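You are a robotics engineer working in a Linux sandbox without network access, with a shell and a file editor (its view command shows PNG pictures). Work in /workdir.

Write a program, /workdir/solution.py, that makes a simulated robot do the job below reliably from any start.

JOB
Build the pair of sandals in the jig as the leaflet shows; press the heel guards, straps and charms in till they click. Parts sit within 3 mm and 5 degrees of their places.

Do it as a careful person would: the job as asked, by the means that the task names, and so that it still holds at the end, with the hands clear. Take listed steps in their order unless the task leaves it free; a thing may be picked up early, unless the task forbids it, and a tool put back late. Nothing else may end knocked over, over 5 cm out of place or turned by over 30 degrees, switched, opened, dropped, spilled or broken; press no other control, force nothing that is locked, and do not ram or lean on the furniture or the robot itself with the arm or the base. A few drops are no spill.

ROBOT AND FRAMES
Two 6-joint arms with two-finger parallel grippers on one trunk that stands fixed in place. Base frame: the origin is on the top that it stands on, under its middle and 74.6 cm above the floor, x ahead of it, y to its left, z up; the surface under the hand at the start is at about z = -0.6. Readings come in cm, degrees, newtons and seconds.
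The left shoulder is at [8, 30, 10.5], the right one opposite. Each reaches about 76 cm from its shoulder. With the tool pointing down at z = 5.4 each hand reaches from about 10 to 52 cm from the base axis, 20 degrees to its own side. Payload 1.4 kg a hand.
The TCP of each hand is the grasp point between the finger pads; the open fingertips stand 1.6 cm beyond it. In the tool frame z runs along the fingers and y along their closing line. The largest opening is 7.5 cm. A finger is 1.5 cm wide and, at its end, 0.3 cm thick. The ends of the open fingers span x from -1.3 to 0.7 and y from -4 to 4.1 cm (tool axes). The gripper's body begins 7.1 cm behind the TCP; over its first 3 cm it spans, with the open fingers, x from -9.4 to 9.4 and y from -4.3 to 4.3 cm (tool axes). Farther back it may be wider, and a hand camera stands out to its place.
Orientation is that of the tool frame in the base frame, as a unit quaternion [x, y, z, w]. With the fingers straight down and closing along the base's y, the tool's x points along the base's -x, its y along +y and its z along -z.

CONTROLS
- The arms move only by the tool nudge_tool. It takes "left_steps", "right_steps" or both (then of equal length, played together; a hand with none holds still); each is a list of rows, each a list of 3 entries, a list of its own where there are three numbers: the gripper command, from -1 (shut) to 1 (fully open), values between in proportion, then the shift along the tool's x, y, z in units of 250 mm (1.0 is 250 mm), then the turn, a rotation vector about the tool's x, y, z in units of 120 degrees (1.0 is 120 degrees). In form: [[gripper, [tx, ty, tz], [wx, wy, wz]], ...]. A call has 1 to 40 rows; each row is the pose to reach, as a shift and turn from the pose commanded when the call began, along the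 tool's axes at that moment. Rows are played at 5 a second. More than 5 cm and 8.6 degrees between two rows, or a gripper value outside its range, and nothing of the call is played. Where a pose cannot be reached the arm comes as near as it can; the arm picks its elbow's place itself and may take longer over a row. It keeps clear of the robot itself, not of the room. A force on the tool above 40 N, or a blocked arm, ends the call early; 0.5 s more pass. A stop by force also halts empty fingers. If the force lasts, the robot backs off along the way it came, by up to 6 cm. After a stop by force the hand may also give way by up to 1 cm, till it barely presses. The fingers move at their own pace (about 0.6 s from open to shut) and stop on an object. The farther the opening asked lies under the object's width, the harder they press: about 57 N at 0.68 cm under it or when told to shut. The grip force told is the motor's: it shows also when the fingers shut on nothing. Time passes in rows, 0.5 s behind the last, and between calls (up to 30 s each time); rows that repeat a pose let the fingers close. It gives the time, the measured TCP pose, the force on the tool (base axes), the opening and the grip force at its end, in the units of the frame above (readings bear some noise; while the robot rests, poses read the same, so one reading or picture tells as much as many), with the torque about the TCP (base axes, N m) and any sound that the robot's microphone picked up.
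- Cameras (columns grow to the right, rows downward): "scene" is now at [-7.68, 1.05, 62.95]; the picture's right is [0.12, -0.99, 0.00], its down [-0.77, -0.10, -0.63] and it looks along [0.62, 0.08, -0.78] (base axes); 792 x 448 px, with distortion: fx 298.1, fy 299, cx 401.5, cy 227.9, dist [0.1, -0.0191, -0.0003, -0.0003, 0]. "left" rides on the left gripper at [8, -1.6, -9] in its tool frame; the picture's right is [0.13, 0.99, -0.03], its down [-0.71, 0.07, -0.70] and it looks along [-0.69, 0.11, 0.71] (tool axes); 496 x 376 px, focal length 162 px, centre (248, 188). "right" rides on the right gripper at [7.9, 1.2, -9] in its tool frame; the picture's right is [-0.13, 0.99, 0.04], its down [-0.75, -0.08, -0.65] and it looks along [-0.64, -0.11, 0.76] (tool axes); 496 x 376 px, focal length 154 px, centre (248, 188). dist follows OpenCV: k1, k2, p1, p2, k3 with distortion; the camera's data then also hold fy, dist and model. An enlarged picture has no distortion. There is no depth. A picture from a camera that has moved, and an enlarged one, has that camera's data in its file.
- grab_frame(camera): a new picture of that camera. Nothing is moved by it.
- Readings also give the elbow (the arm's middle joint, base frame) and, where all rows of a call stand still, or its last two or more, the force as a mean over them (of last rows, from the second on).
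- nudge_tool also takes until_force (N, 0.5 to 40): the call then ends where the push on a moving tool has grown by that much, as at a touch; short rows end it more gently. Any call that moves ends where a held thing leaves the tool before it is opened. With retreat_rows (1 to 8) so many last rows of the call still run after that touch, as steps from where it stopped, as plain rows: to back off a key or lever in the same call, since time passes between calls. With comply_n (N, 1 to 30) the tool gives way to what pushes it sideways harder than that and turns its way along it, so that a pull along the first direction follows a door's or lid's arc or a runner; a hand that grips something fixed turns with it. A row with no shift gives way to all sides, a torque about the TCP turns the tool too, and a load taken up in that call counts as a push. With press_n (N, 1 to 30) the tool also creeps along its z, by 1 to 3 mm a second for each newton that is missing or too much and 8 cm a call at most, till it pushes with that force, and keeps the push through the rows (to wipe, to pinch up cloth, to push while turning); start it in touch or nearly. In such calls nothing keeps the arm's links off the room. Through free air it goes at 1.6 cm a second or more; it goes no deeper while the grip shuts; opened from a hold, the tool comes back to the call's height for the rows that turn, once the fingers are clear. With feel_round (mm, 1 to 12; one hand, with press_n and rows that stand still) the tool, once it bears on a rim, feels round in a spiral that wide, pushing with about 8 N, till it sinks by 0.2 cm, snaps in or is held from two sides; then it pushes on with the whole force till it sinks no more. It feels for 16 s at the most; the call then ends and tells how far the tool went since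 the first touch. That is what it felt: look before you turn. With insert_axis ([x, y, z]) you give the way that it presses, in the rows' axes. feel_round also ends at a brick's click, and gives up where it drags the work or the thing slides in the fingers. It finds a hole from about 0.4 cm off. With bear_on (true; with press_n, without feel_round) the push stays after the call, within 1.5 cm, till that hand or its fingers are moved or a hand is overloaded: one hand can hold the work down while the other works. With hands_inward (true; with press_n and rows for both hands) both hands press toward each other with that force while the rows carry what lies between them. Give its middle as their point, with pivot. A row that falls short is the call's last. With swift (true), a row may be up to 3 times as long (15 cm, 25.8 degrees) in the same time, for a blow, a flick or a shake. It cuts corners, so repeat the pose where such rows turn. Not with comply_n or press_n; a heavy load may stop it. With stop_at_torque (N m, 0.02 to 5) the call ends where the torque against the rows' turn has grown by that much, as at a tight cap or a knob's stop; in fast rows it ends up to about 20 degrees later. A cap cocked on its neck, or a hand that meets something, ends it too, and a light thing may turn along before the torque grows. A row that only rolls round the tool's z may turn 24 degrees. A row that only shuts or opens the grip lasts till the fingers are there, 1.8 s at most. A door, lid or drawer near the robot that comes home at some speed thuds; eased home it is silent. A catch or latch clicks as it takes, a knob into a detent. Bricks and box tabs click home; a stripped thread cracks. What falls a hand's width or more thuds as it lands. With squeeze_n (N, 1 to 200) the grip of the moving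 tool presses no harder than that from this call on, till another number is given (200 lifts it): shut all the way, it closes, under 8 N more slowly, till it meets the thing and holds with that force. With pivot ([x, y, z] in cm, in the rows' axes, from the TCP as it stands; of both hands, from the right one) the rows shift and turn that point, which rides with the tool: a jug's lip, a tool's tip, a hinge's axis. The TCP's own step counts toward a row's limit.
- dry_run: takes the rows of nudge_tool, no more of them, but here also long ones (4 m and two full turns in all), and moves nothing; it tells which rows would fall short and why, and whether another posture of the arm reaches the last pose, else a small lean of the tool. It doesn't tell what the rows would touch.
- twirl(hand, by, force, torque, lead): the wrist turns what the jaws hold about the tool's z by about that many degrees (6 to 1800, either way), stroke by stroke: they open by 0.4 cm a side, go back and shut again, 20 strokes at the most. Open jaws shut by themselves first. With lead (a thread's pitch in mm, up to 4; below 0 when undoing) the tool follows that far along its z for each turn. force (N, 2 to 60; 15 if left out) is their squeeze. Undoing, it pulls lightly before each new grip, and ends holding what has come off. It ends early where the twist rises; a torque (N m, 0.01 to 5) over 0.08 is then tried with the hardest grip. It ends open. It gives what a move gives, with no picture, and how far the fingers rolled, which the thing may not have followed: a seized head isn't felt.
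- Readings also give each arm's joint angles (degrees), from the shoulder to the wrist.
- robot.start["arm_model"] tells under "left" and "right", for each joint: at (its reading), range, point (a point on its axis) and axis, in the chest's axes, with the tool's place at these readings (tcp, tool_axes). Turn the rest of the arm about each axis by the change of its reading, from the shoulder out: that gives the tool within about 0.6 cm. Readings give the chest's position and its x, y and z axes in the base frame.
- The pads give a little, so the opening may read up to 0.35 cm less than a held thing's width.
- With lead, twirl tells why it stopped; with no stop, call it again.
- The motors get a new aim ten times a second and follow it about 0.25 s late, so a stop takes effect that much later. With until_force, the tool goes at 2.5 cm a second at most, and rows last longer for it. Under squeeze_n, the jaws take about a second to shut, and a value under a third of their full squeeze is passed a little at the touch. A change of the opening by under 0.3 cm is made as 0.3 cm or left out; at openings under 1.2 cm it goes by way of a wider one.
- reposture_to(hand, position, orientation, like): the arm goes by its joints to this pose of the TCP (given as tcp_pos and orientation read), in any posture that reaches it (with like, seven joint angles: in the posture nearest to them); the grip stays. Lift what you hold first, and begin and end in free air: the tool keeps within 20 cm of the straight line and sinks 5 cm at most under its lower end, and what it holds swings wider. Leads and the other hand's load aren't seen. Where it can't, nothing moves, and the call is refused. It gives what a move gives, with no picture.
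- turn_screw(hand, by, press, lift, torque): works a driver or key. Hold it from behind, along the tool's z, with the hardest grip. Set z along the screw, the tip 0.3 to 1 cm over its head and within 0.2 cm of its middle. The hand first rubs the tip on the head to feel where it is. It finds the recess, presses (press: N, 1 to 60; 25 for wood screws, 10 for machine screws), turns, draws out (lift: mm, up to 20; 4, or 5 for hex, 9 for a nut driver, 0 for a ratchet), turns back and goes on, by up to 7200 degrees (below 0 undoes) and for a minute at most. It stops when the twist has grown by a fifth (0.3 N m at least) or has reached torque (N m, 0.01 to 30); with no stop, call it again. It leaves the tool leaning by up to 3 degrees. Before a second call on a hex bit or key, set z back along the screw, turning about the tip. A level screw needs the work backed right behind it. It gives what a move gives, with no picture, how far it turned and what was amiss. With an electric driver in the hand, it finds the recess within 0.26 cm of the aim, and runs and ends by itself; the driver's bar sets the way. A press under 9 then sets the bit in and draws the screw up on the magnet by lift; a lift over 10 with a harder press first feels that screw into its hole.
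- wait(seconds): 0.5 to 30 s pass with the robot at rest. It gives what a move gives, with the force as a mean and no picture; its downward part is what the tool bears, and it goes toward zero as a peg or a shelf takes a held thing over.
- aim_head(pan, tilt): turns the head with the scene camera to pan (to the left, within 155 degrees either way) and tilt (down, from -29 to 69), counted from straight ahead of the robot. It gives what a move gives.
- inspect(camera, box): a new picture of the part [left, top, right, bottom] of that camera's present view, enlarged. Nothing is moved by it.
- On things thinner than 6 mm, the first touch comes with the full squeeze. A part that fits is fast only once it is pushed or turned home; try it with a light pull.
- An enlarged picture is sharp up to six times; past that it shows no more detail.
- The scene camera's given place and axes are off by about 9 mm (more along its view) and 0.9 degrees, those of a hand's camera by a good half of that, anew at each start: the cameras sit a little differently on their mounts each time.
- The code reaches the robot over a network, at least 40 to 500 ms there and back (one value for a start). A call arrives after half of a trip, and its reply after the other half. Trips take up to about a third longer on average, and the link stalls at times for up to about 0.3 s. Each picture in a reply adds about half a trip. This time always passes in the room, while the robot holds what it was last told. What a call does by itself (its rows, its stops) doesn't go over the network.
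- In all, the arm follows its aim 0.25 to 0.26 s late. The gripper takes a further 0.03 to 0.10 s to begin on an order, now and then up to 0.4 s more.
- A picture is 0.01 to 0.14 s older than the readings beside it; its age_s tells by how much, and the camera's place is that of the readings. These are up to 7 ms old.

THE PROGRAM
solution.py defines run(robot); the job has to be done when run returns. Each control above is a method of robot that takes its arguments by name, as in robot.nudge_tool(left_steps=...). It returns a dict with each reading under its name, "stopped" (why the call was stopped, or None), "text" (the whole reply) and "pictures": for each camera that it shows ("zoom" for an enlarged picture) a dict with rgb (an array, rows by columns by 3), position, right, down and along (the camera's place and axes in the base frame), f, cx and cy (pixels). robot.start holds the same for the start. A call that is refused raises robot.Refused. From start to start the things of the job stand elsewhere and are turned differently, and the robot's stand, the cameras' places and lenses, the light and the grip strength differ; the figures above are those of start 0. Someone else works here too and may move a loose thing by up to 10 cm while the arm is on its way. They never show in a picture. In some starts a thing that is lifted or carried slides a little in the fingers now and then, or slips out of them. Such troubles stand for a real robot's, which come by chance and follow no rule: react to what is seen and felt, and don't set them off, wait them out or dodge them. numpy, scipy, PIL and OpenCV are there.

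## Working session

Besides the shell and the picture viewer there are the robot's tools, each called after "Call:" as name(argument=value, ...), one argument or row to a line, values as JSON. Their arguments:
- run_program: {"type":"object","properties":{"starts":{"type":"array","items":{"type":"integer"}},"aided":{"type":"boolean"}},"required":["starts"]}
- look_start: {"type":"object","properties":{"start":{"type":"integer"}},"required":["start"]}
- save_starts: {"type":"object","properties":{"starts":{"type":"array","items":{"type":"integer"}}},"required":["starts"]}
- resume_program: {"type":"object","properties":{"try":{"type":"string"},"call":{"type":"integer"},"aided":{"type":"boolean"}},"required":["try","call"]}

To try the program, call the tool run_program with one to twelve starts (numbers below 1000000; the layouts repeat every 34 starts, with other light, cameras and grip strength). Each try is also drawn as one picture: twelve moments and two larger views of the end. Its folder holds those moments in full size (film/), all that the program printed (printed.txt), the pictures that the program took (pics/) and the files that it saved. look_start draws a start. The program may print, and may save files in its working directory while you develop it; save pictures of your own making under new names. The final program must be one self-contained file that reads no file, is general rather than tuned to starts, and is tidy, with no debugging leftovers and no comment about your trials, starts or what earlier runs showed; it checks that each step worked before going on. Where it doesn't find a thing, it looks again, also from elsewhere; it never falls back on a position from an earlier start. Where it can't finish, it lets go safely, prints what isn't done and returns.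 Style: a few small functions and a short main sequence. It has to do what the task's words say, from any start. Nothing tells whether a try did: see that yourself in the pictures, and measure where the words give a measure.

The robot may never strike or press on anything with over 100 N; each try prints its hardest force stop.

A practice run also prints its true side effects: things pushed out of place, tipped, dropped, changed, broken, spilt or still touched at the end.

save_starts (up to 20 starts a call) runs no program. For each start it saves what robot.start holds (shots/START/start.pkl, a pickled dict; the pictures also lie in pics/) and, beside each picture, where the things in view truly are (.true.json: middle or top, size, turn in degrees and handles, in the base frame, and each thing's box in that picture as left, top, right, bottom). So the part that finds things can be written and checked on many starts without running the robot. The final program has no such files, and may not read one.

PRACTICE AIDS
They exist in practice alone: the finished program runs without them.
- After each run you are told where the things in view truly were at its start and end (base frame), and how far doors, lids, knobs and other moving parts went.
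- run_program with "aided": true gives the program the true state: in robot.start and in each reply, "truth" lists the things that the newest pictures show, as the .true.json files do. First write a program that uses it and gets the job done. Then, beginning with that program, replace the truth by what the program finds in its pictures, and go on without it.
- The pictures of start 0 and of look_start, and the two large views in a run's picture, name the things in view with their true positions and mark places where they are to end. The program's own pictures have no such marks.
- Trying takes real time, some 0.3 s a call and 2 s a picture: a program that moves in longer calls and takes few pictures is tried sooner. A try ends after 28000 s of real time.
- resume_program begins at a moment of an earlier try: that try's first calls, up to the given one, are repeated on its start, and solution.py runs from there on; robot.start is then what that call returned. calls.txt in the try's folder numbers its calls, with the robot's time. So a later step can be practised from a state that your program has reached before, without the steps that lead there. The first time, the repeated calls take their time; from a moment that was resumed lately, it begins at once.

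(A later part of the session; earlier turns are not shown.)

```bash
cd /workdir; cat src/7_bench.py
```

```text
# ------------------------------------------------------------------ getting to know the work place

def pocket_white(view, jig=np.eye(4)):
    """The colour of the pockets' light grey floors."""
    spots = ring([(x * side, y) for side in (-1, 1) for x in (4, 5, 6) for y in range(-5, 6)], POCKET_FLOOR)
    pixels = view.project(move(jig, spots))
    x, y = pixels[view.shows(pixels)].round().astype(int).T
    colours = view.rgb[y, x].astype(float)
    return np.median(colours[colours.min(1) >= np.median(colours.min(1))], 0)


def sight_jig(view):
    """Where the jig seems to be, for a camera whose pose may be a few centimetres and degrees off."""
    chart = Chart((-18, -18), (18, 18), .25)
    fits = match_outlines(view, chart, .7, [PLATE, *POCKETS], np.arange(-12, 13, 2))
    guess = peaks(chart, .7 - JIG_TOP, *fits, 1, 1)[0][1]
    best = guess, 0
    for shake in range(12):
        start = nudged(guess, RANDOM.normal(0, (.4, .4, .8, 3, 3, 1)) * (shake > 0))
        best = max(best, fit(JIG, guess, [view], (5, 5, 5, 9, 9, 9), scales=(6, 4, 3, 2, 1, 1), start=start), key=lambda f: f[1])
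        if best[1] > .65:
            break
    return best


def calibrate(arm, room):
    """Shows the jig to the hand's camera from all round, and fits the arm's errors to that."""
    middle, visited, whites = np.array([0, 0, JIG_TOP]), [], []
    spots = [middle + (x, y, 0) for x, y in ((0, 0), (-4, -4), (4, -4), (4, 4), (-4, 4))]
    for _ in range(18):
        q, cost = (np.concatenate(column) for column in zip(*(viewpoints(arm, spot, 30, room) for spot in spots)))
        novelty = np.min([norm((q - v) * (2, 1, 1, 1, 1, .5), axis=1) for v in visited], 0) if visited else 0
        visited.append(q[np.argmax(novelty - 8 * cost)])
        try:
            travel(arm, visited[-1], room)
        except Trouble:
            continue
        view = arm.view(middle, 26)
        T, score = fit(JIG, np.eye(4), [view], (1, 1, 1, 3, 3, 3), scales=(4, 3, 2, 1, 1))
        if score < .65:
            T, score = sight_jig(view)
        log('jig', arm.side, score, gap(np.eye(4), T))  # DEV
        if score > .55:
            arm.sightings.append((arm.read, arm.command - arm.read, inv(view.T) @ T))
            arm.calibrate()
            whites.append(pocket_white(view, T))
            arm.white = np.median(whites, 0)
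        if len(arm.sightings) >= 10:
            log('calibrated', arm.side, arm.calibrate().std(0), arm.white)  # DEV
            return
    raise Trouble('the %s camera does not make out the jig' % arm.side)


def scene_tiles(robot, whole):
    """Enlarged pictures that together cover the table within the arms' reach."""
    pixels = whole.project(Chart((-12, -76), (76, 76), 2).points().reshape(-1, 3))
    pixels = pixels[whole.shows(pixels)]
    width, height = whole.size // 4
    for top in np.arange(pixels[:, 1].min(), pixels[:, 1].max(), height - 8).clip(0, whole.size[1] - height):
        row = pixels[abs(pixels[:, 1] - top - height / 2) < height / 2, 0]
        for left in np.linspace(row.min(), row.max() - width, int(np.ceil((np.ptp(row) - 10) / (width - 10)))).clip(0):
            reply = robot.inspect(camera='scene', box=[int(left), int(top), int(left + width), int(top + height)])
            yield reply['pictures']['zoom']


def scene_view(robot):
    picture = robot.grab_frame(camera='scene')['pictures']['scene']
    return View(picture, camera_pose(picture))


def find_stand(robot):
    """The robot's pose in the jig's frame, roughly."""
    for pan in (0, 20, -20):
        robot.aim_head(pan=pan, tilt=60)
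        T, score = find_jig(scene_view(robot))
        if score > .45:
            robot.aim_head(pan=float(.5 * np.degrees(np.arctan2(T[1, 3], T[0, 3]))), tilt=60)
            return inv(T)
    raise Trouble('the jig is not in sight')


def overview(robot, stand, earlier=None):
    """A sharp picture of the whole table. Its camera is placed by the jig, or as in an earlier one."""
    picture = stitch(list(scene_tiles(robot, scene_view(robot))))
    if earlier:
        return View(picture, *earlier)
    view = View(picture, stand @ camera_pose(picture))
    T, score = fit(JIG, np.eye(4), [view.cropped((0, 0, 0), 34)], (1.5, 1.5, 1.5, 1, 1, 3), scales=(5, 3, 2, 1, 1))
    view.T = inv(T) @ view.T
    view.white = pocket_white(view)
    log('overview', score, gap(np.eye(4), T), view.white)  # DEV
    return view


def robot_silhouette(view, arms):
    """Mask of what the robot itself covers in the view."""
    ball, stand = box((-3.2,) * 3, (3.2,) * 3, 10), arms[0].stand
    pieces = [move(stand, np.vstack([ring(circle(5.5), 0), ring(circle(2.5, 8, (-8, 0)), 35)]))]
    for arm in arms:
        joints = np.vstack([move(arm.base, (0, 0, -7)), bones(arm, arm.q)[[0, 3, 4, 7, 8, 9]]])
        pieces += [np.vstack([a + ball, b + ball]) for a, b in zip(joints, joints[1:])]
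        pieces += [move(arm.tool, np.vstack([BODY_CORNERS, finger_points(WIDEST)])), move(arm.base, ring(BASE_PLATE, -10))]
    return np.any([silhouette(view, piece) for piece in pieces], 0)


def feel_height(arm, room):
    """Touches the jig with the shut fingers, to learn how far they stand from the camera."""
    spots = ring([(0, y) for y in range(-8, 9, 2)], JIG_TOP)
    spots = spots[Room.chart.lookup(room.wide, spots) <= JIG_TOP + .01]
    grasps = make_grasps([((0, 0, 0), 0, 0, 0), ((0, 0, 0), 90, 0, 0)], np.arange(-15., 16, 5), [(.07, 0, 0)], (0,))
    costs = workable(arm, lift(.6) @ pose(spots), grasps, np.zeros((len(spots), len(grasps.pose))), room, 1)
    if np.isfinite(costs).any():
        i, k = np.unravel_index(costs.argmin(), costs.shape)
        T, arm.opening = pose(spots[i]) @ grasps.pose[k], 0
        travel(arm, arm.joints(lift(1.5) @ T), room)
        arm.touch_down(T, JIG_TOP)
        log('touch', arm.side, move(arm.tool, finger_points(0))[:, 2].min() - JIG_TOP, arm.terms[1, :3])  # DEV
        arm.touches.append((arm.read, arm.command - arm.read))
        arm.calibrate()
        arm.rise(2)


def hover(part, T, heights):
    """How far a part at T would float over what lies under it; below 0 if it would be sunk in that."""
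    points = move(T, part.mesh.points)
    drops = points[:, 2].min() - Room.chart.lookup(heights, points)
    return drops[abs(drops).argmin()]


class Bench:
    """The two arms, and what is known of the things on the table."""

    def __init__(self, robot):
        self.robot, self.stand, self.active, self.scene_camera = robot, find_stand(robot), None, None
        self.rack, self.parts = make_parts()
        self.jig, self.ground = self.parts[0].host, bare_table(self.stand)
        self.arms = left, right = Arm(robot, 'left', self.stand), Arm(robot, 'right', self.stand)
        left.other, right.other = right, left
        self.clutter = (4.7 + 1.2 * (Room.chart.points()[..., 1] - 15).clip(0, 18)).astype('f')
        self.unseen = np.ones(PLAN.shape, bool)

    def things(self):
        return [thing for thing in (self.jig, self.rack, *self.parts) if thing.T is not None]

    def loose(self):
        return [part for part in self.parts if part.T is not None and not part.placed and all(part is not arm.load for arm in self.arms)]

    def neighbours(self, part, reach):
        distances = {other: part.distance_to([*other.outline, other.middle]) for other in self.loose() if other is not part}
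        return [other for other in sorted(distances, key=distances.get) if distances[other] < reach]

    def at_rest(self, part, T):
        """The pose, freed of small errors in tilt and height."""
        rests = np.concatenate(part.symmetry[:, :3, :3] @ np.transpose(part.rests), 1).T @ T[:3, :3].T
        middle, level = pose(move(T, part.mesh.middle)), rests[:, 2].min() < -.995
        if level:
            T = middle @ righted(rests[rests[:, 2].argmin()]) @ inv(middle) @ T
        drop = hover(part, T, self.heights(part))
        return lift(-drop * (drop < .62 * level)) @ T

    def confirm(self, part, T):
        """Takes a part's pose from a close look. What was taken for a small unknown thing there was this part."""
        part.T, part.confirmed, part.seen_closely, part.searches, part.hints = T, True, True, [], []
        if not in_its_host(part):
            part.T = self.at_rest(part, T)
        for patch in self.unknown_things():
            self.clutter[patch & Room.chart.lookup(patch, [part.middle[:2], *part.outline]).any()] = 0

    def lying_on(self, part):
        return [other for other in self.neighbours(part, 0) if other.middle[2] > part.middle[2] + .3 and other.mesh.size < part.mesh.size]

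    def in_the_way(self, part):
        """Loose parts that lie on this one or on the jig, or behind the jig where the sandals would bar the way to them."""
        others = sorted((other for other in self.loose() if other is not part), key=lambda other: other.middle[1])
        behind = [other for other in others if abs(other.middle[0]) < 22 and other.middle[1] > (9 if other.kind == 'charm' else 19)]
        return self.lying_on(part) + [other for other in others if self.jig.distance_to([other.middle]) < -.3] + behind

    def heights(self, without=None):
        heights = self.ground.copy()
        for thing in self.things()[1:]:
            if thing is not without and all(thing is not arm.load for arm in self.arms):
                stamp(heights, thing.mesh, thing.T)
        return heights

    def room(self, without=None):
        return Room(np.maximum(self.heights(without), self.clutter))

    def blockers(self, arm, thing):
        """Triangles of all that may hide the thing from the hand's camera."""
        near = [other for other in self.things()[1:] if other is not thing and thing.distance_to([*other.outline, other.middle]) < 3]
        return np.vstack([move(arm.tool, finger_triangles(arm.width)), *(move(lift(.06) @ other.T, other.mesh.tri) for other in near)])

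    def viewpoints(self, point, size, tried=()):
        """Ways to look at a point, unlike those tried, the best first: cost, line of sight, posture and arm."""
        room, options = self.room(), []
        for arm in self.arms:
            q, cost = viewpoints(arm, point, size, room)
            sight = unit((arm.place(q) @ arm.mount)[:, :3, 3] - point)
            cost += norm(point - arm.base[:3, 3]) / 12 + (arm is not self.active) + sum(5 * sight @ way for way in tried)
            options += zip(cost, sight, q, itertools.repeat(arm))
        return sorted(options, key=lambda option: option[0])

    def go(self, arm, q, opening=None):
        """Takes an arm, with what it holds, to a posture, once the other arm is out of its way."""
        room = self.room()
        park(arm.other, room)
        self.active, arm.clicked = arm, False
        if arm.load:
            samples = arm.load.mesh.points[::len(arm.load.mesh.points) // 80]
            return travel(arm, q, room, move(inv(arm.grasp), samples))
        cramped = self_gap(arm, np.array([arm.q, q]), WIDEST).min() < 2
        if cramped:  # open fingers take up more room
            arm.grip(min(opening, arm.opening))
            travel(arm, q, room)
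            return arm.grip(opening)
        arm.opening = opening
        travel(arm, q, room)

    def raise_arms(self, *posture):
        """Parks both arms, first the one that has been at work. An arm that is stopped tries again."""
        for arm in sorted(self.arms, key=lambda arm: arm is not self.active) * 2:
            with contextlib.suppress(Trouble):
                park(arm, self.room(), *posture)

    def survey(self, bow):
        """Looks over the table for all that has no known place. What the arms hide depends on how far they bow."""
        self.raise_arms(0, bow)
        view = overview(self.robot, self.stand, self.scene_camera)
        self.scene_camera = view.T, view.white
        wanted = [thing for thing in (self.rack, *self.parts) if thing.T is None]
        clutter, unseen = find_parts(view, wanted, self.things(), self.ground, robot_silhouette(view, self.arms))
        clutter = np.where(self.unseen, clutter, (clutter | unseen) & (Room.chart.lookup(self.clutter, PLAN.points()) > 0))
        self.unseen &= unseen
        self.clutter = clutter_heights(clutter, self.unseen)
        snap_plan(self, view)  # DEV
        self.raise_arms()

    def look_over(self, point):
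        """Looks round a point on the table with a hand's camera, for all that has no known place."""
        for _, _, q, arm in self.viewpoints(point, 30)[:1]:
            self.go(arm, q, WIDEST)
            view = arm.view(point, 26)
            hand = np.any([silhouette(view, move(arm.tool, np.vstack(finger_rings(WIDEST, side)))) for side in (-1, 1)], 0)
            region = (norm(PLAN.points() - point, axis=-1) < 20) & (Room.chart.lookup(self.clutter, PLAN.points()) < 4)
            find_parts(view, [part for part in self.parts if part.T is None], self.things(), self.ground, hand, .48, region)
            log(' look_over', point, [p.name for p in self.parts if p.T is None]); snap(view, self.jig, self.jig.T)  # DEV

    def unknown_things(self):
        """Masks of the low things on the table that have not been recognised."""
        labels, count = ndimage.label(self.clutter > 0)
        return [labels == k for k in range(1, count + 1) if self.clutter[labels == k].max() < 4]

    def searches(self, part):
        """Ways to look for a part: where it was last, among unknown things, where the scene camera sees badly, and everywhere."""
        first = [np.zeros(3), *move(self.stand, [(16, 40, 0), (16, -40, 0)])]
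        rest = [*ring(circle(9, 4), 0), *move(self.stand, [(x, y, 0) for x in (18, 36, 54, 0) for y in range(-54, 55, 18)])]
        unknown = [Room.chart.points()[patch].mean(0) for patch in self.unknown_things() if (self.ground[patch] > 0).mean() < .3]
        ways = [(self.look_over, part.last_places[-1:]), (part.follow_hint, [.24] * 3), (self.look_over, sorted(unknown, key=norm)[:5] + first),
                (self.survey, (-30, 20)), (part.follow_hint, [.24] * 4), (self.look_over, rest), (part.follow_hint, [.24] * 4)]
        return [(search, where) for search, wheres in ways for where in wheres]

    def find(self, part):
        """Goes on with the search for a part till there is something that may be it."""
        part.searches = part.searches or self.searches(part)
        while part.searches:
            search, where = part.searches.pop(0)
            with contextlib.suppress(Trouble):
                search(where)
            if part.T is not None:
                return
        part.wrong_places = []
        raise Trouble('the %s is not in sight' % part.name)

    def prepare(self):
        self.survey(-30)
        for arm in self.arms:
            self.raise_arms()
            calibrate(arm, self.room())
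            with contextlib.suppress(Trouble):
                feel_height(arm, self.room())
            self.active, arm.stand = arm, arm.base @ inv(arm.mounting)
        self.stand = (self.arms[0].stand + self.arms[1].stand) / 2
        self.ground = bare_table(self.stand)
        self.survey(20)
```

```bash
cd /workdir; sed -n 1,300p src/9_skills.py
```

```text
# ------------------------------------------------------------------ looking

def detail_support(mesh, detail, T, view, blockers):
    """How well the view shows the edges that the mask picks out."""
    picked = copy.copy(mesh)
    picked.weight = mesh.weight * detail
    return support(picked, T, view, blockers, max(1, .06 * view.focal[0] / norm(T[:3, 3] - view.T[:3, 3])))


def right_way_round(strap, mesh, T, view, blockers, trust):
    """A strap's ends differ only by its tabs: the pose, turned round if these match better that way by more than the trust."""
    _, y, z = strap.mesh.points.T
    tabs = (z < 1.2) * ((abs(mesh.along[:, 1]) < .5) | (y > 1.7))
    kept, turned = (detail_support(mesh, tabs, way, view, blockers) for way in T @ folds(2))
    return T @ turn('z', 180 * (turned > kept + trust))


def is_empty_pocket(bench, part, T, view, blockers):
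    """The jig's pockets look like soles, but have no wells."""
    filled = any(other.kind == 'footbed' and other.host is part and other.carried for other in bench.parts)
    wells = (abs(part.mesh.points - (0, 0, -.8)) < (1.9, 7, .7)).all(1)
    return part.kind == 'sole' and not filled and bench.jig.distance_to([T[:3, 3]]) < 0 and detail_support(part.mesh, wells, T, view, blockers) < -4


def refit(bench, arm, thing, spread, guesses=None, axes=np.eye(3), mesh=None):
    """Takes a picture and fits a thing whose pose is nearly known: the pose and the share of edges that match."""
    guesses, mesh = np.array(guesses or [thing.T]), mesh or thing.mesh
    middles, blockers = move(guesses, mesh.middle), bench.blockers(arm, thing)
    view = arm.view(middles.mean(0), mesh.size + 1.5 + np.ptp(middles[:, 2]))
    per_cm = view.focal[0] / norm(middles[0] - view.T[:3, 3])
    scales = np.geomspace(max(3, per_cm * spread[0] / 3), max(1, per_cm * .035), 4)[[0, 1, 2, 3, 3]]
    fits = [fit(mesh, guess, [view], spread, blockers, scales, axes) for guess in guesses]
    while len(fits) < 8 and max(share for _, share in fits) < .55:
        start = nudged(guesses[0], np.kron(np.eye(2), axes) @ RANDOM.normal(0, spread))
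        fits.append(fit(mesh, guesses[0], [view], spread, blockers, scales, axes, start))
    T, share = max(fits, key=lambda found: found[1])
    if len(guesses) == 1:  # a small thing's size tells little of its distance
        sight = unit(move(T, mesh.middle) - view.T[:3, 3])
        off, way = np.array([move(T, mesh.middle) - middles[0], sight]) @ axes / spread[:3]
        T = pose(-sight * (off @ way) / (way @ way + (mesh.size / .3) ** 2)) @ T
        if thing.kind == 'strap' and not thing.placed and share > .55:
            T = right_way_round(thing, mesh, T, view, blockers, .7)
    log('  refit', thing.name, share, gap(guesses[0], T)); snap(view, thing, T, blockers, None if mesh is thing.mesh else (arm.grasp, min(1, (arm.width + .03) / arm.span)))  # DEV
    return T, share


def locate(bench, arm, host):
    """Where this hand's camera sees a thing that should stand still."""
    fits = [refit(bench, arm, host, (.15, .15, .12, .6, .6, 1))]
    if fits[0][1] < .5:
        fits.append(refit(bench, arm, host, (.45, .45, .25, 1, 1, 1.5)))
    T, share = max(fits, key=lambda found: found[1])
    displaced = share > .55 and (abs(gap(host.T, T)) > (.7, .7, .55, 5, 5, 5)).any()
    if host.host and (share < .33 or displaced):
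        for part in bench.parts:
            part.placed &= part.kind != 'sole' or part not in (host, host.host)
        raise Trouble('the %s has left its place' % host.name)
    return T if share > .42 else host.T


def nearest_seat(part):
    return part.look_alike(part.seats[0], part.T)


def misfit(part):
    """How far a part is from its seat: sideways, upward at its worst corner, and turned about the vertical."""
    seat, hull = nearest_seat(part), part.mesh.hull
    off = gap(seat @ pose(part.mesh.middle), part.T @ pose(part.mesh.middle))
    return norm(off[:2]), (move(part.T, hull) - move(seat, hull))[:, 2].max(), abs(off[5]) * (len(part.symmetry) < 20)


def in_its_host(part):
    toppled = part.kind == 'charm' and tilt(part.T) > 35
    return part.host is not None and part.host.placed and misfit(part)[0] < 1.5 and misfit(part)[1] > -1 and not toppled


def find_in_seat(bench, arm, part):
    """Looks whether a part stands in its seat, at whatever depth."""
    seen = locate(bench, arm, part.host) @ inv(part.host.T)
    guesses = [lift(height) @ seen @ nearest_seat(part) for height in np.arange(0, part.entry + .4, .25)]
    T, share = refit(bench, arm, part, (.15, .15, .2, 5, 5, 6), guesses)
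    found = share > .5 and move(T, part.mesh.middle)[2] > move(guesses[0], part.mesh.middle)[2] - .45
    if found:
        part.T, part.seen_closely = inv(seen) @ T, True
    return found


def possible_poses(part, slanting):
    """Sets of poses that a part may have near its supposed place, at rest or leaning on something, each with how unlikely it is."""
    if part.outlines:
        turns = turn('z', heading(part.T) + np.array([-4, -2, 0, 2, 4, 176, 178, 180, 182, 184]))
        slants = pose(R=spin(np.array(list(itertools.product((-8, 0, 8), (-20, 0, 20), [0])) if slanting else [(0, 0, 0)], float)))
        return [(pose(part.middle) @ (turns[:, None] @ slants).reshape(-1, 4, 4) @ pose(-part.mesh.middle), 0)]
    if slanting:
        turns = Rotation.from_quat(RANDOM.normal(size=(4, 40 + 160 // len(part.symmetry), 4)).reshape(-1, 4)).as_matrix()
        return [(poses, 0) for poses in np.split(pose(part.middle) @ pose(R=turns) @ pose(-part.mesh.middle), 4)]
    others = [(part.poses_at(part.middle, 12, [rest]), .1 * np.exp(-steadiness(part.mesh, rest) / 4)) for rest in part.rests]
    return [(part.T[None], 0), *others]


def recognise(bench, arm, part):
    """Searches a close picture for a part that may lie any way round near its supposed place."""
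    doubtful = part.kind == 'charm' or part.kind == 'sole' and not part.confirmed
    if not doubtful and in_its_host(part) and find_in_seat(bench, arm, part):
        return True
    reach, enough = 1.2 if part.outlines else 2, .49 if 'cloud' in part.name else .56
    view, fingers = arm.view(part.middle, part.mesh.size + 2 * reach), move(arm.tool, finger_triangles(arm.width))
    twins = [other for other in bench.loose() if other.kind == part.kind and part.outlines] or [part]
    heights, options = bench.heights(part), []
    for slanting in (False, True):
        spread = (1, 1, .3, 1, 1, 10) if part.outlines and not slanting else (1, 1, 1, 8, 8, 15)
        for one, (poses, doubt) in itertools.product(twins, possible_poses(part, slanting)):
            score, T, share = best_pose(one, poses, view, reach, spread, 2 + 3 // len(part.rests), fingers)
            score *= not is_empty_pocket(bench, one, T, view, fingers)
            adrift = abs(hover(one, T, heights)) * (not in_its_host(part))
            worth = score - doubt - .08 * slanting - np.interp(adrift, (.25, .9), (0, .15))
            options.append((worth, max(score, min(share - .08, score + .15)) - .05 * slanting, T, one))
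        _, score, T, found = max(options, key=lambda option: option[0])
        log(' recognise', part.name, '->', found.name, score, gap(part.T, T), 'tilt', tilt(T), 'low', move(T, part.mesh.hull)[:, 2].min(), 'SLANT' * slanting); snap(view, found, T)  # DEV
        if not .2 < score < enough + .1 * (part.carried and bench.jig.distance_to(part.outline) < 0):
            break
    if score > enough:
        if part.kind == 'strap':
            T = right_way_round(part, part.mesh, min(T @ folds(2), key=lambda way: norm(gap(way, part.T))), view, fingers, .15 * part.confirmed)
        T, part.T = found.look_alike(T, part.T), found.T
        bench.confirm(found, T)
    return score > enough and found is part


def examine(bench, part):
    """Looks at a part, and at what lies close to it, with a hand's camera."""
    if part.T is None:
        bench.find(part)
    for _ in range(3):
        for _, sight, q, arm in bench.viewpoints(part.middle, part.mesh.size, part.sights[-2:])[:1]:
            part.sights.append(sight)
            with contextlib.suppress(Trouble):
                bench.go(arm, q, WIDEST)
                if recognise(bench, arm, part):
                    return [recognise(bench, arm, other) for other in bench.neighbours(part, 3) if not other.seen_closely]
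    part.lose()
    raise Trouble('the %s is not where it was seen' % part.name)


# ------------------------------------------------------------------ taking and placing

def check_hold(bench, arm):
    """Measures how the part sits in the hand, where it may have turned or slid."""
    part = arm.load
    part.T = arm.tool @ inv(arm.grasp)
    mesh = part.mesh if part.kind == 'charm' else part.mesh.squashed(arm.grasp, min(1, (arm.width + .03) / arm.span))
    T, share = refit(bench, arm, part, (.15, .06, .15, 2, 4, 4), None, arm.tool[:3, :3], mesh)
    if share < .6:
        pinch = arm.tool @ lift(TIP - .5)
        swung = pinch @ turn('y', np.arange(-30, 31, 15)) @ inv(pinch) @ part.T
        guesses = [T @ turn('z', angle) for T in swung for angle in (range(-45, 46, 15) if part.kind == 'charm' else [0])]
        wider = refit(bench, arm, part, (.4, .1, .4, 6, 10, 10), guesses, arm.tool[:3, :3], mesh)
        T, share = wider if wider[1] > share + (.18 if part.kind == 'charm' else .06) else (T, share)
    if share < .46 or arm.width < .4 * arm.span:
        raise Trouble('the %s does not sit in the hand as it should' % part.name)
    supposed, part.T, arm.grasp = part.T, T, inv(T) @ arm.tool
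    if norm(gap(supposed, T)) > 120:
        raise Trouble('the %s is the wrong way round in the hand' % part.name)


def feel_beside(bench, arm, part, T):
    """Touches the surface beside a part, if the fingers get there from the pose: how much higher it is than thought."""
    room, level = bench.room(part), move(part.T, part.mesh.hull)[:, 2].min()
    points = move(T, np.vstack([finger_points(arm.width), BODY]))
    lowest = points[points[:, 2].argmin()]
    flat = room.headroom(room.wide, points) > lowest[2] - level - .05 and Room.chart.lookup(room.fine, lowest) > level - .1
    return arm.touch_down(T, level) - level if flat and lowest[2] < level + 1.2 else np.inf


def approach(bench, arm, part, T, opening):
    """Brings the hand over the pose and takes a last look at the part from there: its pose and the share of edges that match."""
    above = lift(HANDLING[part.kind].rise) @ T
    bench.go(arm, arm.joints(above), opening)
    arm.glide(above, 4)
    return refit(bench, arm, part, (.25, .25, .15, 2, 2, 5))


def still_there(bench, arm, part):
    """After a doubtful look: the part's pose, if it lies about as it did."""
    supposed = part.T
    if recognise(bench, arm, part) and (abs(gap(supposed, part.T)) < (1, 1, .5, 12, 12, 12)).all():
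        return part.T
    part.seen_closely = False
    raise Trouble('the %s has moved' % part.name)


def close_in(bench, part, plan):
    """Brings the open fingers round the part, feeling for the height of a small one. Returns the part's pose."""
    arm = plan.arm
    T, share = approach(bench, arm, part, part.T @ plan.grasp, plan.opening)
    if share < .58 or norm(gap(part.T, T)) > 120:
        T = still_there(bench, arm, part)
    arm.glide(lift(HANDLING[part.kind].rise - .6) @ T @ plan.grasp, 3)
    higher = feel_beside(bench, arm, part, T @ plan.grasp) if part.mesh.size < 5 and not in_its_host(part) else np.inf
    log('  felt', higher)  # DEV
    if abs(higher) < .55:
        felt = lift(part.middle[2] + higher - move(T, part.mesh.middle)[2]) @ T
        T, share = refit(bench, arm, part, (.3, .3, .04, 2, 2, 5), [felt])
        if share < .48:
            part.seen_closely = False
            raise Trouble('the %s has moved' % part.name)
    if arm.settle(T @ plan.grasp, .1 if part.kind == 'charm' else .13) > .5:
        arm.rise(2)
        part.seen_closely = False
        raise Trouble('the fingers do not get down to the %s' % part.name)
    return T


def seize(bench, part, plan):
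    """Closes the fingers on a part. Returns the tool's pose."""
    arm, handling = plan.arm, HANDLING[part.kind]
    part.failed_holds.append((arm.side, plan.grasp))
    part.T = T = close_in(bench, part, plan)
    tool = arm.tool
    if part.kind == 'guard':  # held tighter, it springs from the fingers or is too narrow for its slot
        arm.grip(plan.width + .25)
        arm.grip(plan.width - (.14 if plan.place.is_seat else .45 if in_its_host(part) else .3))
    else:
        arm.pinch(handling.squeeze)
    log(' gripped', part.name, 'width', arm.width, 'of', plan.width, 'force', arm.reply[arm.side + '_gripper_force'], gap(tool, arm.tool))  # DEV
    arm.load, arm.grasp, arm.span = part, inv(T) @ tool, plan.width
    part.seen_closely, part.carried, part.sights = False, True, []
    arm.grasp = arm.grasp @ pose((0, (inv(arm.grasp) @ plan.grasp)[1, 3], 0))
    if not (.5 if part.kind == 'strap' else .8) * plan.width - .35 < arm.width < plan.width + .3:
        let_go(arm, plan.opening, handling.rise)
        raise Trouble('the fingers missed the %s' % part.name)
    return tool


def take(bench, part, plan):
    start, part.presses = seize(bench, part, plan), 0
    plan.arm.glide(lift(HANDLING[part.kind].rise) @ start, 2)
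    if in_its_host(part) and part.host is not bench.jig:
        leave_behind(bench, plan.arm, part.host, start)
    check_hold(bench, plan.arm)


def leave_behind(bench, arm, host, start):
    """Makes sure that a part has come out of its host; if the host has come along, puts both back."""
    try:
        locate(bench, arm, host)
    except Trouble:
        arm.glide(start, 4, .3)
        let_go(arm, arm.span + 1, 3)
        raise


def let_go(arm, opening, rise):
    """Opens the fingers and rises. Fingers that wedge in a recess are eased out of it, or they would lift the sandal."""
    if arm.load:
        arm.load.T, arm.load.clicked = arm.tool @ inv(arm.grasp), arm.clicked
    arm.load = None
    arm.grip(opening)
    for _ in range(4):
        if arm.width < arm.opening - .35:
            log('  wedged', arm.width, arm.opening)  # DEV
            arm.grip(arm.width - .3)
            arm.rise(.35)
            arm.grip(opening)
    arm.rise(rise)


def press(arm, T, point, force):
    """Presses down harder and harder, and eases off again. Tells whether anything clicked."""
    reached = 0
    for level in np.linspace(0, force, int(force // 7) + 2)[1:]:
        if not arm.clicked and gap(T, arm.tool)[2] > -1 - reached / 20:
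            try:
                arm.push(T, point, np.r_[np.linspace(reached, level, 4)[1:], level, level])
            except Trouble:  # the jolt of a click may stop the arm
                return arm.clicked
            reached = level
            log('  push', level, arm.reply[arm.side + '_contact_force'], gap(T, arm.tool))  # DEV
    arm.push(T, point, np.r_[np.linspace(reached, 0, int(reached // 4) + 2)[1:], 0, 0])
    return arm.clicked


def enter(bench, arm, host, seat, for_good):
    """Lowers the held part into the opening of its host, stirring if it catches. Returns the seat's pose."""
    part, target = arm.load, host.T @ seat
    force, enough = 3 if for_good else 1.2, .35 if for_good and part.kind == 'charm' else .25
    for _ in range(4):
        arm.glide(lift(part.entry + .55) @ target @ arm.grasp, 6)
        check_hold(bench, arm)
        target = locate(bench, arm, host) @ seat
        rim = lift(part.entry) @ target @ arm.grasp
        corners = move(inv(arm.grasp), part.mesh.hull[move(target, part.mesh.hull)[:, 2].argsort()[:40]])
        deepest = move(rim, finger_points(arm.width))[:, 2].min() - move(rim, corners)[:, 2].min()
        arm.settle(lift(.25) @ rim, .09, corners)
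        arm.glide(lift(-.5) @ rim, 6, .2)
        for reach in (.12, .22, 0):
            depth = (move(rim, corners) - move(arm.tool, corners))[:, 2].mean()
            log('  depth', depth, deepest, gap(rim, arm.tool))  # DEV
```

```bash
cd /workdir; sed -n 300,600p src/9_skills.py
```

```text
            log('  depth', depth, deepest, gap(rim, arm.tool))  # DEV
            if arm.clicked or depth > enough or depth > deepest - .15 and not (reach and part.kind == 'charm'):
                return target
            if reach:
                arm.stir(lift(-depth) @ rim, move(rim, corners).mean(0), reach, 32 * reach / part.mesh.size * (part.kind != 'charm'), force)
    raise Trouble('the %s does not go into the %s' % (part.name, host.name))


def hook_in(bench, arm, host, seat):
    """Sets a heel guard's back behind the footbed and rights it, which guides it into its slot. Returns the seat's pose."""
    part, target = arm.load, host.T @ seat
    for other in bench.parts:  # the footbed may shift meanwhile, and will be checked again
        other.placed &= other.kind != 'footbed' or other.host is not host
    leans = np.array([14., 10, 7, 3, 0])
    postures = arm.joints(tipped_back(part, target, -.3, .6, leans) @ arm.grasp)
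    lean = leans[np.argmax(arm_is_clear(arm, postures, bench.room(), .3) & (self_gap(arm, postures, arm.width) > .7) | (leans == 0))]
    for _ in range(3):
        arm.glide(tipped_back(part, target, -.3, .6, lean) @ arm.grasp, 6)
        check_hold(bench, arm)
        target = locate(bench, arm, host) @ seat
        foot = part.mesh.hull[move(target, part.mesh.hull)[:, 2] < move(target, part.mesh.middle)[2]]
        arm.settle(tipped_back(part, target, -.3, .3, lean) @ arm.grasp, .09, move(inv(arm.grasp), foot))
        for step in (.15, .08, lean), (.1, -.45, lean), (.03, -.6, 0):
            arm.glide(tipped_back(part, target, *step) @ arm.grasp, 6, .3)
        check_hold(bench, arm)
        depth = part.entry - (move(part.T, foot) - move(target, foot))[:, 2].max()
        log('  depth', depth, gap(target, part.T))  # DEV
        if depth > .2 and norm(gap(target, part.T)[3:]) < 12:
            return target
        arm.rise(1)
    raise Trouble('the %s does not go into the %s' % (part.name, host.name))


def put(bench, plan):
    """Carries the held part to its place, as squarely as the hand can hold it there, and lets go of it."""
    arm, part, (host, T, *_) = plan.arm, plan.arm.load, plan.place
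    handling, leans = HANDLING[part.kind], np.arange(-12., 13, 2)
    poses = leaning(T, arm.grasp[:3, 1], leans)
    costs = workable(arm, lift(plan.place.short + .15) @ poses, present_hold(arm), abs(leans)[:, None], bench.room(), handling.rise - .5)[:, 0]
    lean = leans[np.minimum(costs, 99 + abs(leans)).argmin()] * (len(part.rests) > 1)
    log(' put', part.name, host and host.name, costs.min(), 'lean', lean, 'grasp off', gap(np.eye(4), inv(plan.grasp) @ arm.grasp))  # DEV
    entry = 0 if host is None else part.entry
    target = leaning(T, arm.grasp[:3, 1], lean)
    bench.go(arm, arm.joints(lift(min(handling.rise, entry + 1.5)) @ target @ arm.grasp))
    if host is None:
        with contextlib.suppress(Trouble):
            check_hold(bench, arm)
        arm.glide(lift(-.1 - move(target, part.mesh.hull)[:, 2].min()) @ target @ arm.grasp, 8, .4)
    else:
        seat = inv(host.T) @ target
        target = hook_in(bench, arm, host, seat) if part.kind == 'guard' else enter(bench, arm, host, seat, plan.place.is_seat)
        goal = lift(max(0, handling.short - .2)) @ target @ arm.grasp
        arm.glide(goal, 3, .3)
        if plan.place.is_seat and not handling.short:
            force = handling.force if tilt(goal) > 155 and part.kind == 'charm' else 6
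            press(arm, goal, move(target, (*part.mesh.middle[:2], 0)), force)
    narrow = host is not None and part.kind == 'cushion'  # opened wider, the fingers wedge in the sole's recess
    let_go(arm, arm.span + .3 if narrow else max(plan.opening, arm.width + .6), handling.rise)
    part.T = T
    return arm


def press_on_top(bench, part):
    """Presses a part home with the fingertips, which first work it toward its seat."""
    y, opening, ways = {'guard': (-1.45, 3.5, [0]), 'strap': (.6, 0, [0, 90])}.get(part.kind, (0, 0, [0, 90]))
    top = move(part.T, (0, y, 0))
    top[2] = move(part.T, part.mesh.hull)[:, 2].max() - .5 * (part.kind == 'sole')
    grasps = make_grasps([((0, 0, 0), way, opening, way / 90) for way in ways], np.arange(-35., 36, 5), [(.07, 0, 0)], (0,))
    grasps = grasps._replace(cost=grasps.cost + 30 * (1 + grasps.pose[:, 2, 2]))
    costs = [workable(arm, lift(.6) @ pose([top]), grasps, grasps.cost[None] + (arm is not bench.active), bench.room(), 1)[0] for arm in bench.arms]
    if not np.isfinite(costs).any():
        raise Trouble('no hand gets at the %s' % part.name)
    which, k = np.unravel_index(np.argmin(costs), np.shape(costs))
    tips = move(grasps.pose[k], finger_points(opening))
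    arm, T = bench.arms[which], pose(top - tips[tips[:, 2] < tips[:, 2].min() + .06].mean(0)) @ grasps.pose[k]
    bench.go(arm, arm.joints(lift(1.5) @ T), opening)
    arm.settle(lift(.4) @ T, .12)
    arm.glide(lift(-.1) @ T, 2, .2)
    T = pose((*gap(part.T, nearest_seat(part))[:2], -.1)) @ T
    if HANDLING[part.kind].force < 10:
        arm.stir(lift(-.2) @ T, top, .2, 2)
    part.clicked |= press(arm, T, top, HANDLING[part.kind].force)
    arm.rise(2)


def press_in_hand(bench, part):
    """Takes hold of a charm that stands loose in its hole, sets it straight and presses it home."""
    seat, handling = nearest_seat(part), HANDLING[part.kind]
    for plan in moves(bench.arms, part, [Place(part.host, seat, is_seat=True)], bench.room(part))[:1]:
        seize(bench, part, plan)
        check_hold(bench, plan.arm)
        goal = pose(gap(seat, part.T)[:3]) @ seat @ plan.arm.grasp
        plan.arm.glide(goal, 6, .3)
        plan.arm.stir(goal, part.middle, .22, 0)
        press(plan.arm, goal, part.middle, handling.force)
        let_go(plan.arm, plan.opening, handling.rise)


# ------------------------------------------------------------------ the job

def carry(bench, part, plan):
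    log(' direct' if plan.place.is_seat else ' aside', part.name, plan.arm.side, plan.cost, plan.place.host and plan.place.host.kind, plan.place.T[:2, 3], 'tilt', tilt(part.T), tilt(plan.place.T), 'tool', 180 - tilt(part.T @ plan.grasp), 180 - tilt(plan.place.T @ plan.grasp), 'pad', move(inv(plan.grasp), part.mesh.centre_of_mass)[::2], 'w', plan.width, plan.opening)  # DEV
    take(bench, part, plan)
    arm, part.failed_holds = put(bench, plan), []
    arm.least_gap = arm.other.least_gap = LEAST_GAP
    if plan.place.is_seat and find_in_seat(bench, arm, part) or part.clicked:
        make_fast(bench, part)


def slide(bench, part):
    """Slides a part a little way with the shut fingers, if that can be done."""
    if not part.seen_closely:
        examine(bench, part)
    plan = best_slide(bench, part)
    if plan:
        arm, T, step, gain = plan
        log(' shove', part.name, arm.side, part.middle, step, 180 - tilt(T), 'side', T[2, 1], 'axis', abs(unit(step) @ part.T[:3, 2]))  # DEV
        start, share = approach(bench, arm, part, T, 0)
        start = start if share > .58 else part.T
        T = pose((move(start, part.mesh.middle) - part.middle) * (1, 1, 0)) @ T
        level = move(T, SHUT_TIPS)[:, 2].min() - .35
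        arm.settle(T, .2)
        T = lift(np.clip(arm.touch_down(T, level) - level, -.3, .3) - .2) @ T
        log('  slide felt', move(arm.tool, finger_points(0))[:, 2].min() - level, 'tip', move(arm.tool, SHUT_TIPS)[:, 2].min() - level)  # DEV
        arm.glide(T, 2)
        arm.glide(pose(step) @ T, 2, .3)
        arm.glide(pose(step - .5 * unit(step) + (0, 0, .2)) @ T, 2)
        arm.rise(HANDLING[part.kind].rise + 1)
        arm.grip(next((width for width in (WIDEST, 5, 2.5) if self_gap(arm, arm.q, width) > 1), 0))
        part.seen_closely, part.failed_holds = False, []
        for share in (1, .2, .6):  # it may have slipped past the fingers on the way
            part.T = pose(share * gain) @ start
            if recognise(bench, arm, part):
                break
        return True


def lay_down(bench, part, holds=None):
    """Carries a part to a free place elsewhere on the table, if that can be done."""
    if not part.seen_closely:
        examine(bench, part)
    room = bench.room(part)
    places = [place for place in table_places(part, bench.arms, room) if norm(place.T[:3, 3] - part.middle) > 10]
    for plan in moves(bench.arms, part, places, room, holds)[:1]:
        carry(bench, part, plan)
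        return True


def fetch(bench, part):
    """Lays a part down by a makeshift hold, unless it has kept slipping from the fingers where it lies."""
    return len(part.failed_holds) < 3 and any(lay_down(bench, part, holds) for holds in makeshift_grasps(part))


def set_aside(bench, part):
    """Moves a part to where there is more room; if no hand gets at it, a neighbour goes first."""
    near, further = ([other for other in bench.neighbours(part, reach) if part.made_way.count(other) < 2] for reach in (2, 13))
    for way, parts in (lay_down, [part, *near]), (fetch, [part]), (slide, [part]), (lay_down, further), (fetch, further), (slide, further):
        for one in parts:
            if way(bench, (bench.lying_on(one) or [one])[0]):
                return part.made_way.append(one)
    part.failed_holds, part.made_way, part.seen_closely = [], [], False
    for arm in bench.arms:
        arm.least_gap = max(arm.least_gap - .3, -1.3)
    raise Trouble('no hand gets at the %s' % part.name)


def near_seat(part):
    """Whether a part lies so well in its seat that pressing will bring it home."""
    aside, high, turned = misfit(part)
    limit = part.entry + {'guard': -.1, 'strap': -.1, 'charm': -.2}.get(part.kind, .4)
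    jammed = part.presses > (5 if part.kind == 'guard' else 2) and (high > .28 or HANDLING[part.kind].force > 10)
    return aside < .5 and -.6 < high < limit and turned < 12 and not jammed and not (part.turned_over and tilt(part.T) > 90)


def turn_over(part):
    """A heel guard's ends look alike, but only one of them clicks: notes that it stands on the wrong one."""
    log(' turn_over')  # DEV
    part.T, part.turned_over, part.presses = part.look_alike(part.T, part.T @ part.symmetry[int(tilt(part.T) < 90)]), True, 0


def make_fast(bench, part):
    """Presses on a part that lies in its seat, till it is home."""
    for pressed in range(3):
        aside, high, turned = misfit(part)
        log(' misfit', part.name, aside, high, turned, 'clicked', part.clicked)  # DEV
        if part.clicked or (HANDLING[part.kind].force < 10 and aside < .25 and high < .28 and turned < 4.5):
            part.T, part.placed = nearest_seat(part), True
            return
        if not near_seat(part):
            break
        if part.kind == 'guard' and (pressed and high < .5 or part.presses > 4):
            return turn_over(part)
        part.presses += 1
        (press_in_hand if part.kind == 'charm' else press_on_top)(bench, part)
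        examine(bench, part)
    raise Trouble('the %s is not in its seat' % part.name)


def advance(bench, part):
    """Takes the next step that brings the part to its seat."""
    examine(bench, part)
    if part.clicked or near_seat(part):
        return make_fast(bench, part)
    for other in bench.in_the_way(part):
        return set_aside(bench, other)
    plan = next_move(bench, part)
    return carry(bench, part, plan) if plan else set_aside(bench, part)


def free_hand(bench, arm):
    """Lays down what a hand still holds, on a free place if it can, or notes that it is lost."""
    part, room = arm.load, bench.room()
    part.T = arm.tool @ inv(arm.grasp)
    if arm.width < .1 or arm.reply[arm.side + '_gripper_force'] < .25:
        arm.load = None
        return part.lose()
    if arm.clicked:
        return let_go(arm, arm.width + .8, 2.5)
    for plan in moves([arm], part, table_places(part, [arm], room), room)[:2]:
        with contextlib.suppress(Trouble):
            return put(bench, plan) if arm.load else None
    points = np.vstack([move(inv(arm.grasp), part.mesh.points), BODY, finger_points(arm.width)])
    with contextlib.suppress(Trouble):
        arm.glide(lift(-max(room.headroom(room.fine, move(arm.tool, points)), 0)) @ arm.tool, 3)
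    let_go(arm, arm.width + .8, 2.5)


def next_step(bench, parts):
    """What to do next, and to which part. All parts must be accounted for, since a stray one may lie in another's way."""
    for part in parts:
        if part.T is None or part.kind == 'charm' and not part.confirmed:
            return examine, part
    part = next(part for part in parts if not part.placed)
    for other in [] if in_its_host(part) else bench.in_the_way(part):
        return set_aside, other
    return advance, part


def attempt(bench, step, part):
    """Takes a step, and tidies up after a mishap. Returns what went wrong, if anything did."""
    try:
        step(bench, part)
    except MISHAPS as trouble:
        log('TROUBLE', part.name, trouble if isinstance(trouble, Trouble) else 'CRASH ' + __import__('traceback').format_exc())  # DEV
        if bench.active.load:
            with contextlib.suppress(*MISHAPS):
                free_hand(bench, bench.active)
        return trouble


def build(bench):
    tries, trouble = Counter(), None
    while not all(part.placed for part in bench.parts):
        step, part = next_step(bench, bench.parts)
        tries[part] += 1 + 2 * (part.T is None)
        if tries[part] > 30:
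            raise Trouble(trouble or 'the %s does not go into its place' % part.name)
        trouble = attempt(bench, step, part)


def run(robot):
    bench = None
    try:
        bench = Bench(robot)
        bench.prepare()
        build(bench)
    except (robot.Refused, *MISHAPS) as why:
        left = ', '.join(part.name for part in bench.parts if not part.placed) if bench else 'all parts'
        print('Stopped: %s. Not fitted: %s.' % (why, left))
    if bench:
        with contextlib.suppress(robot.Refused, *MISHAPS):
            for arm in bench.arms:
                if arm.load:
                    free_hand(bench, arm)
        bench.raise_arms()
```

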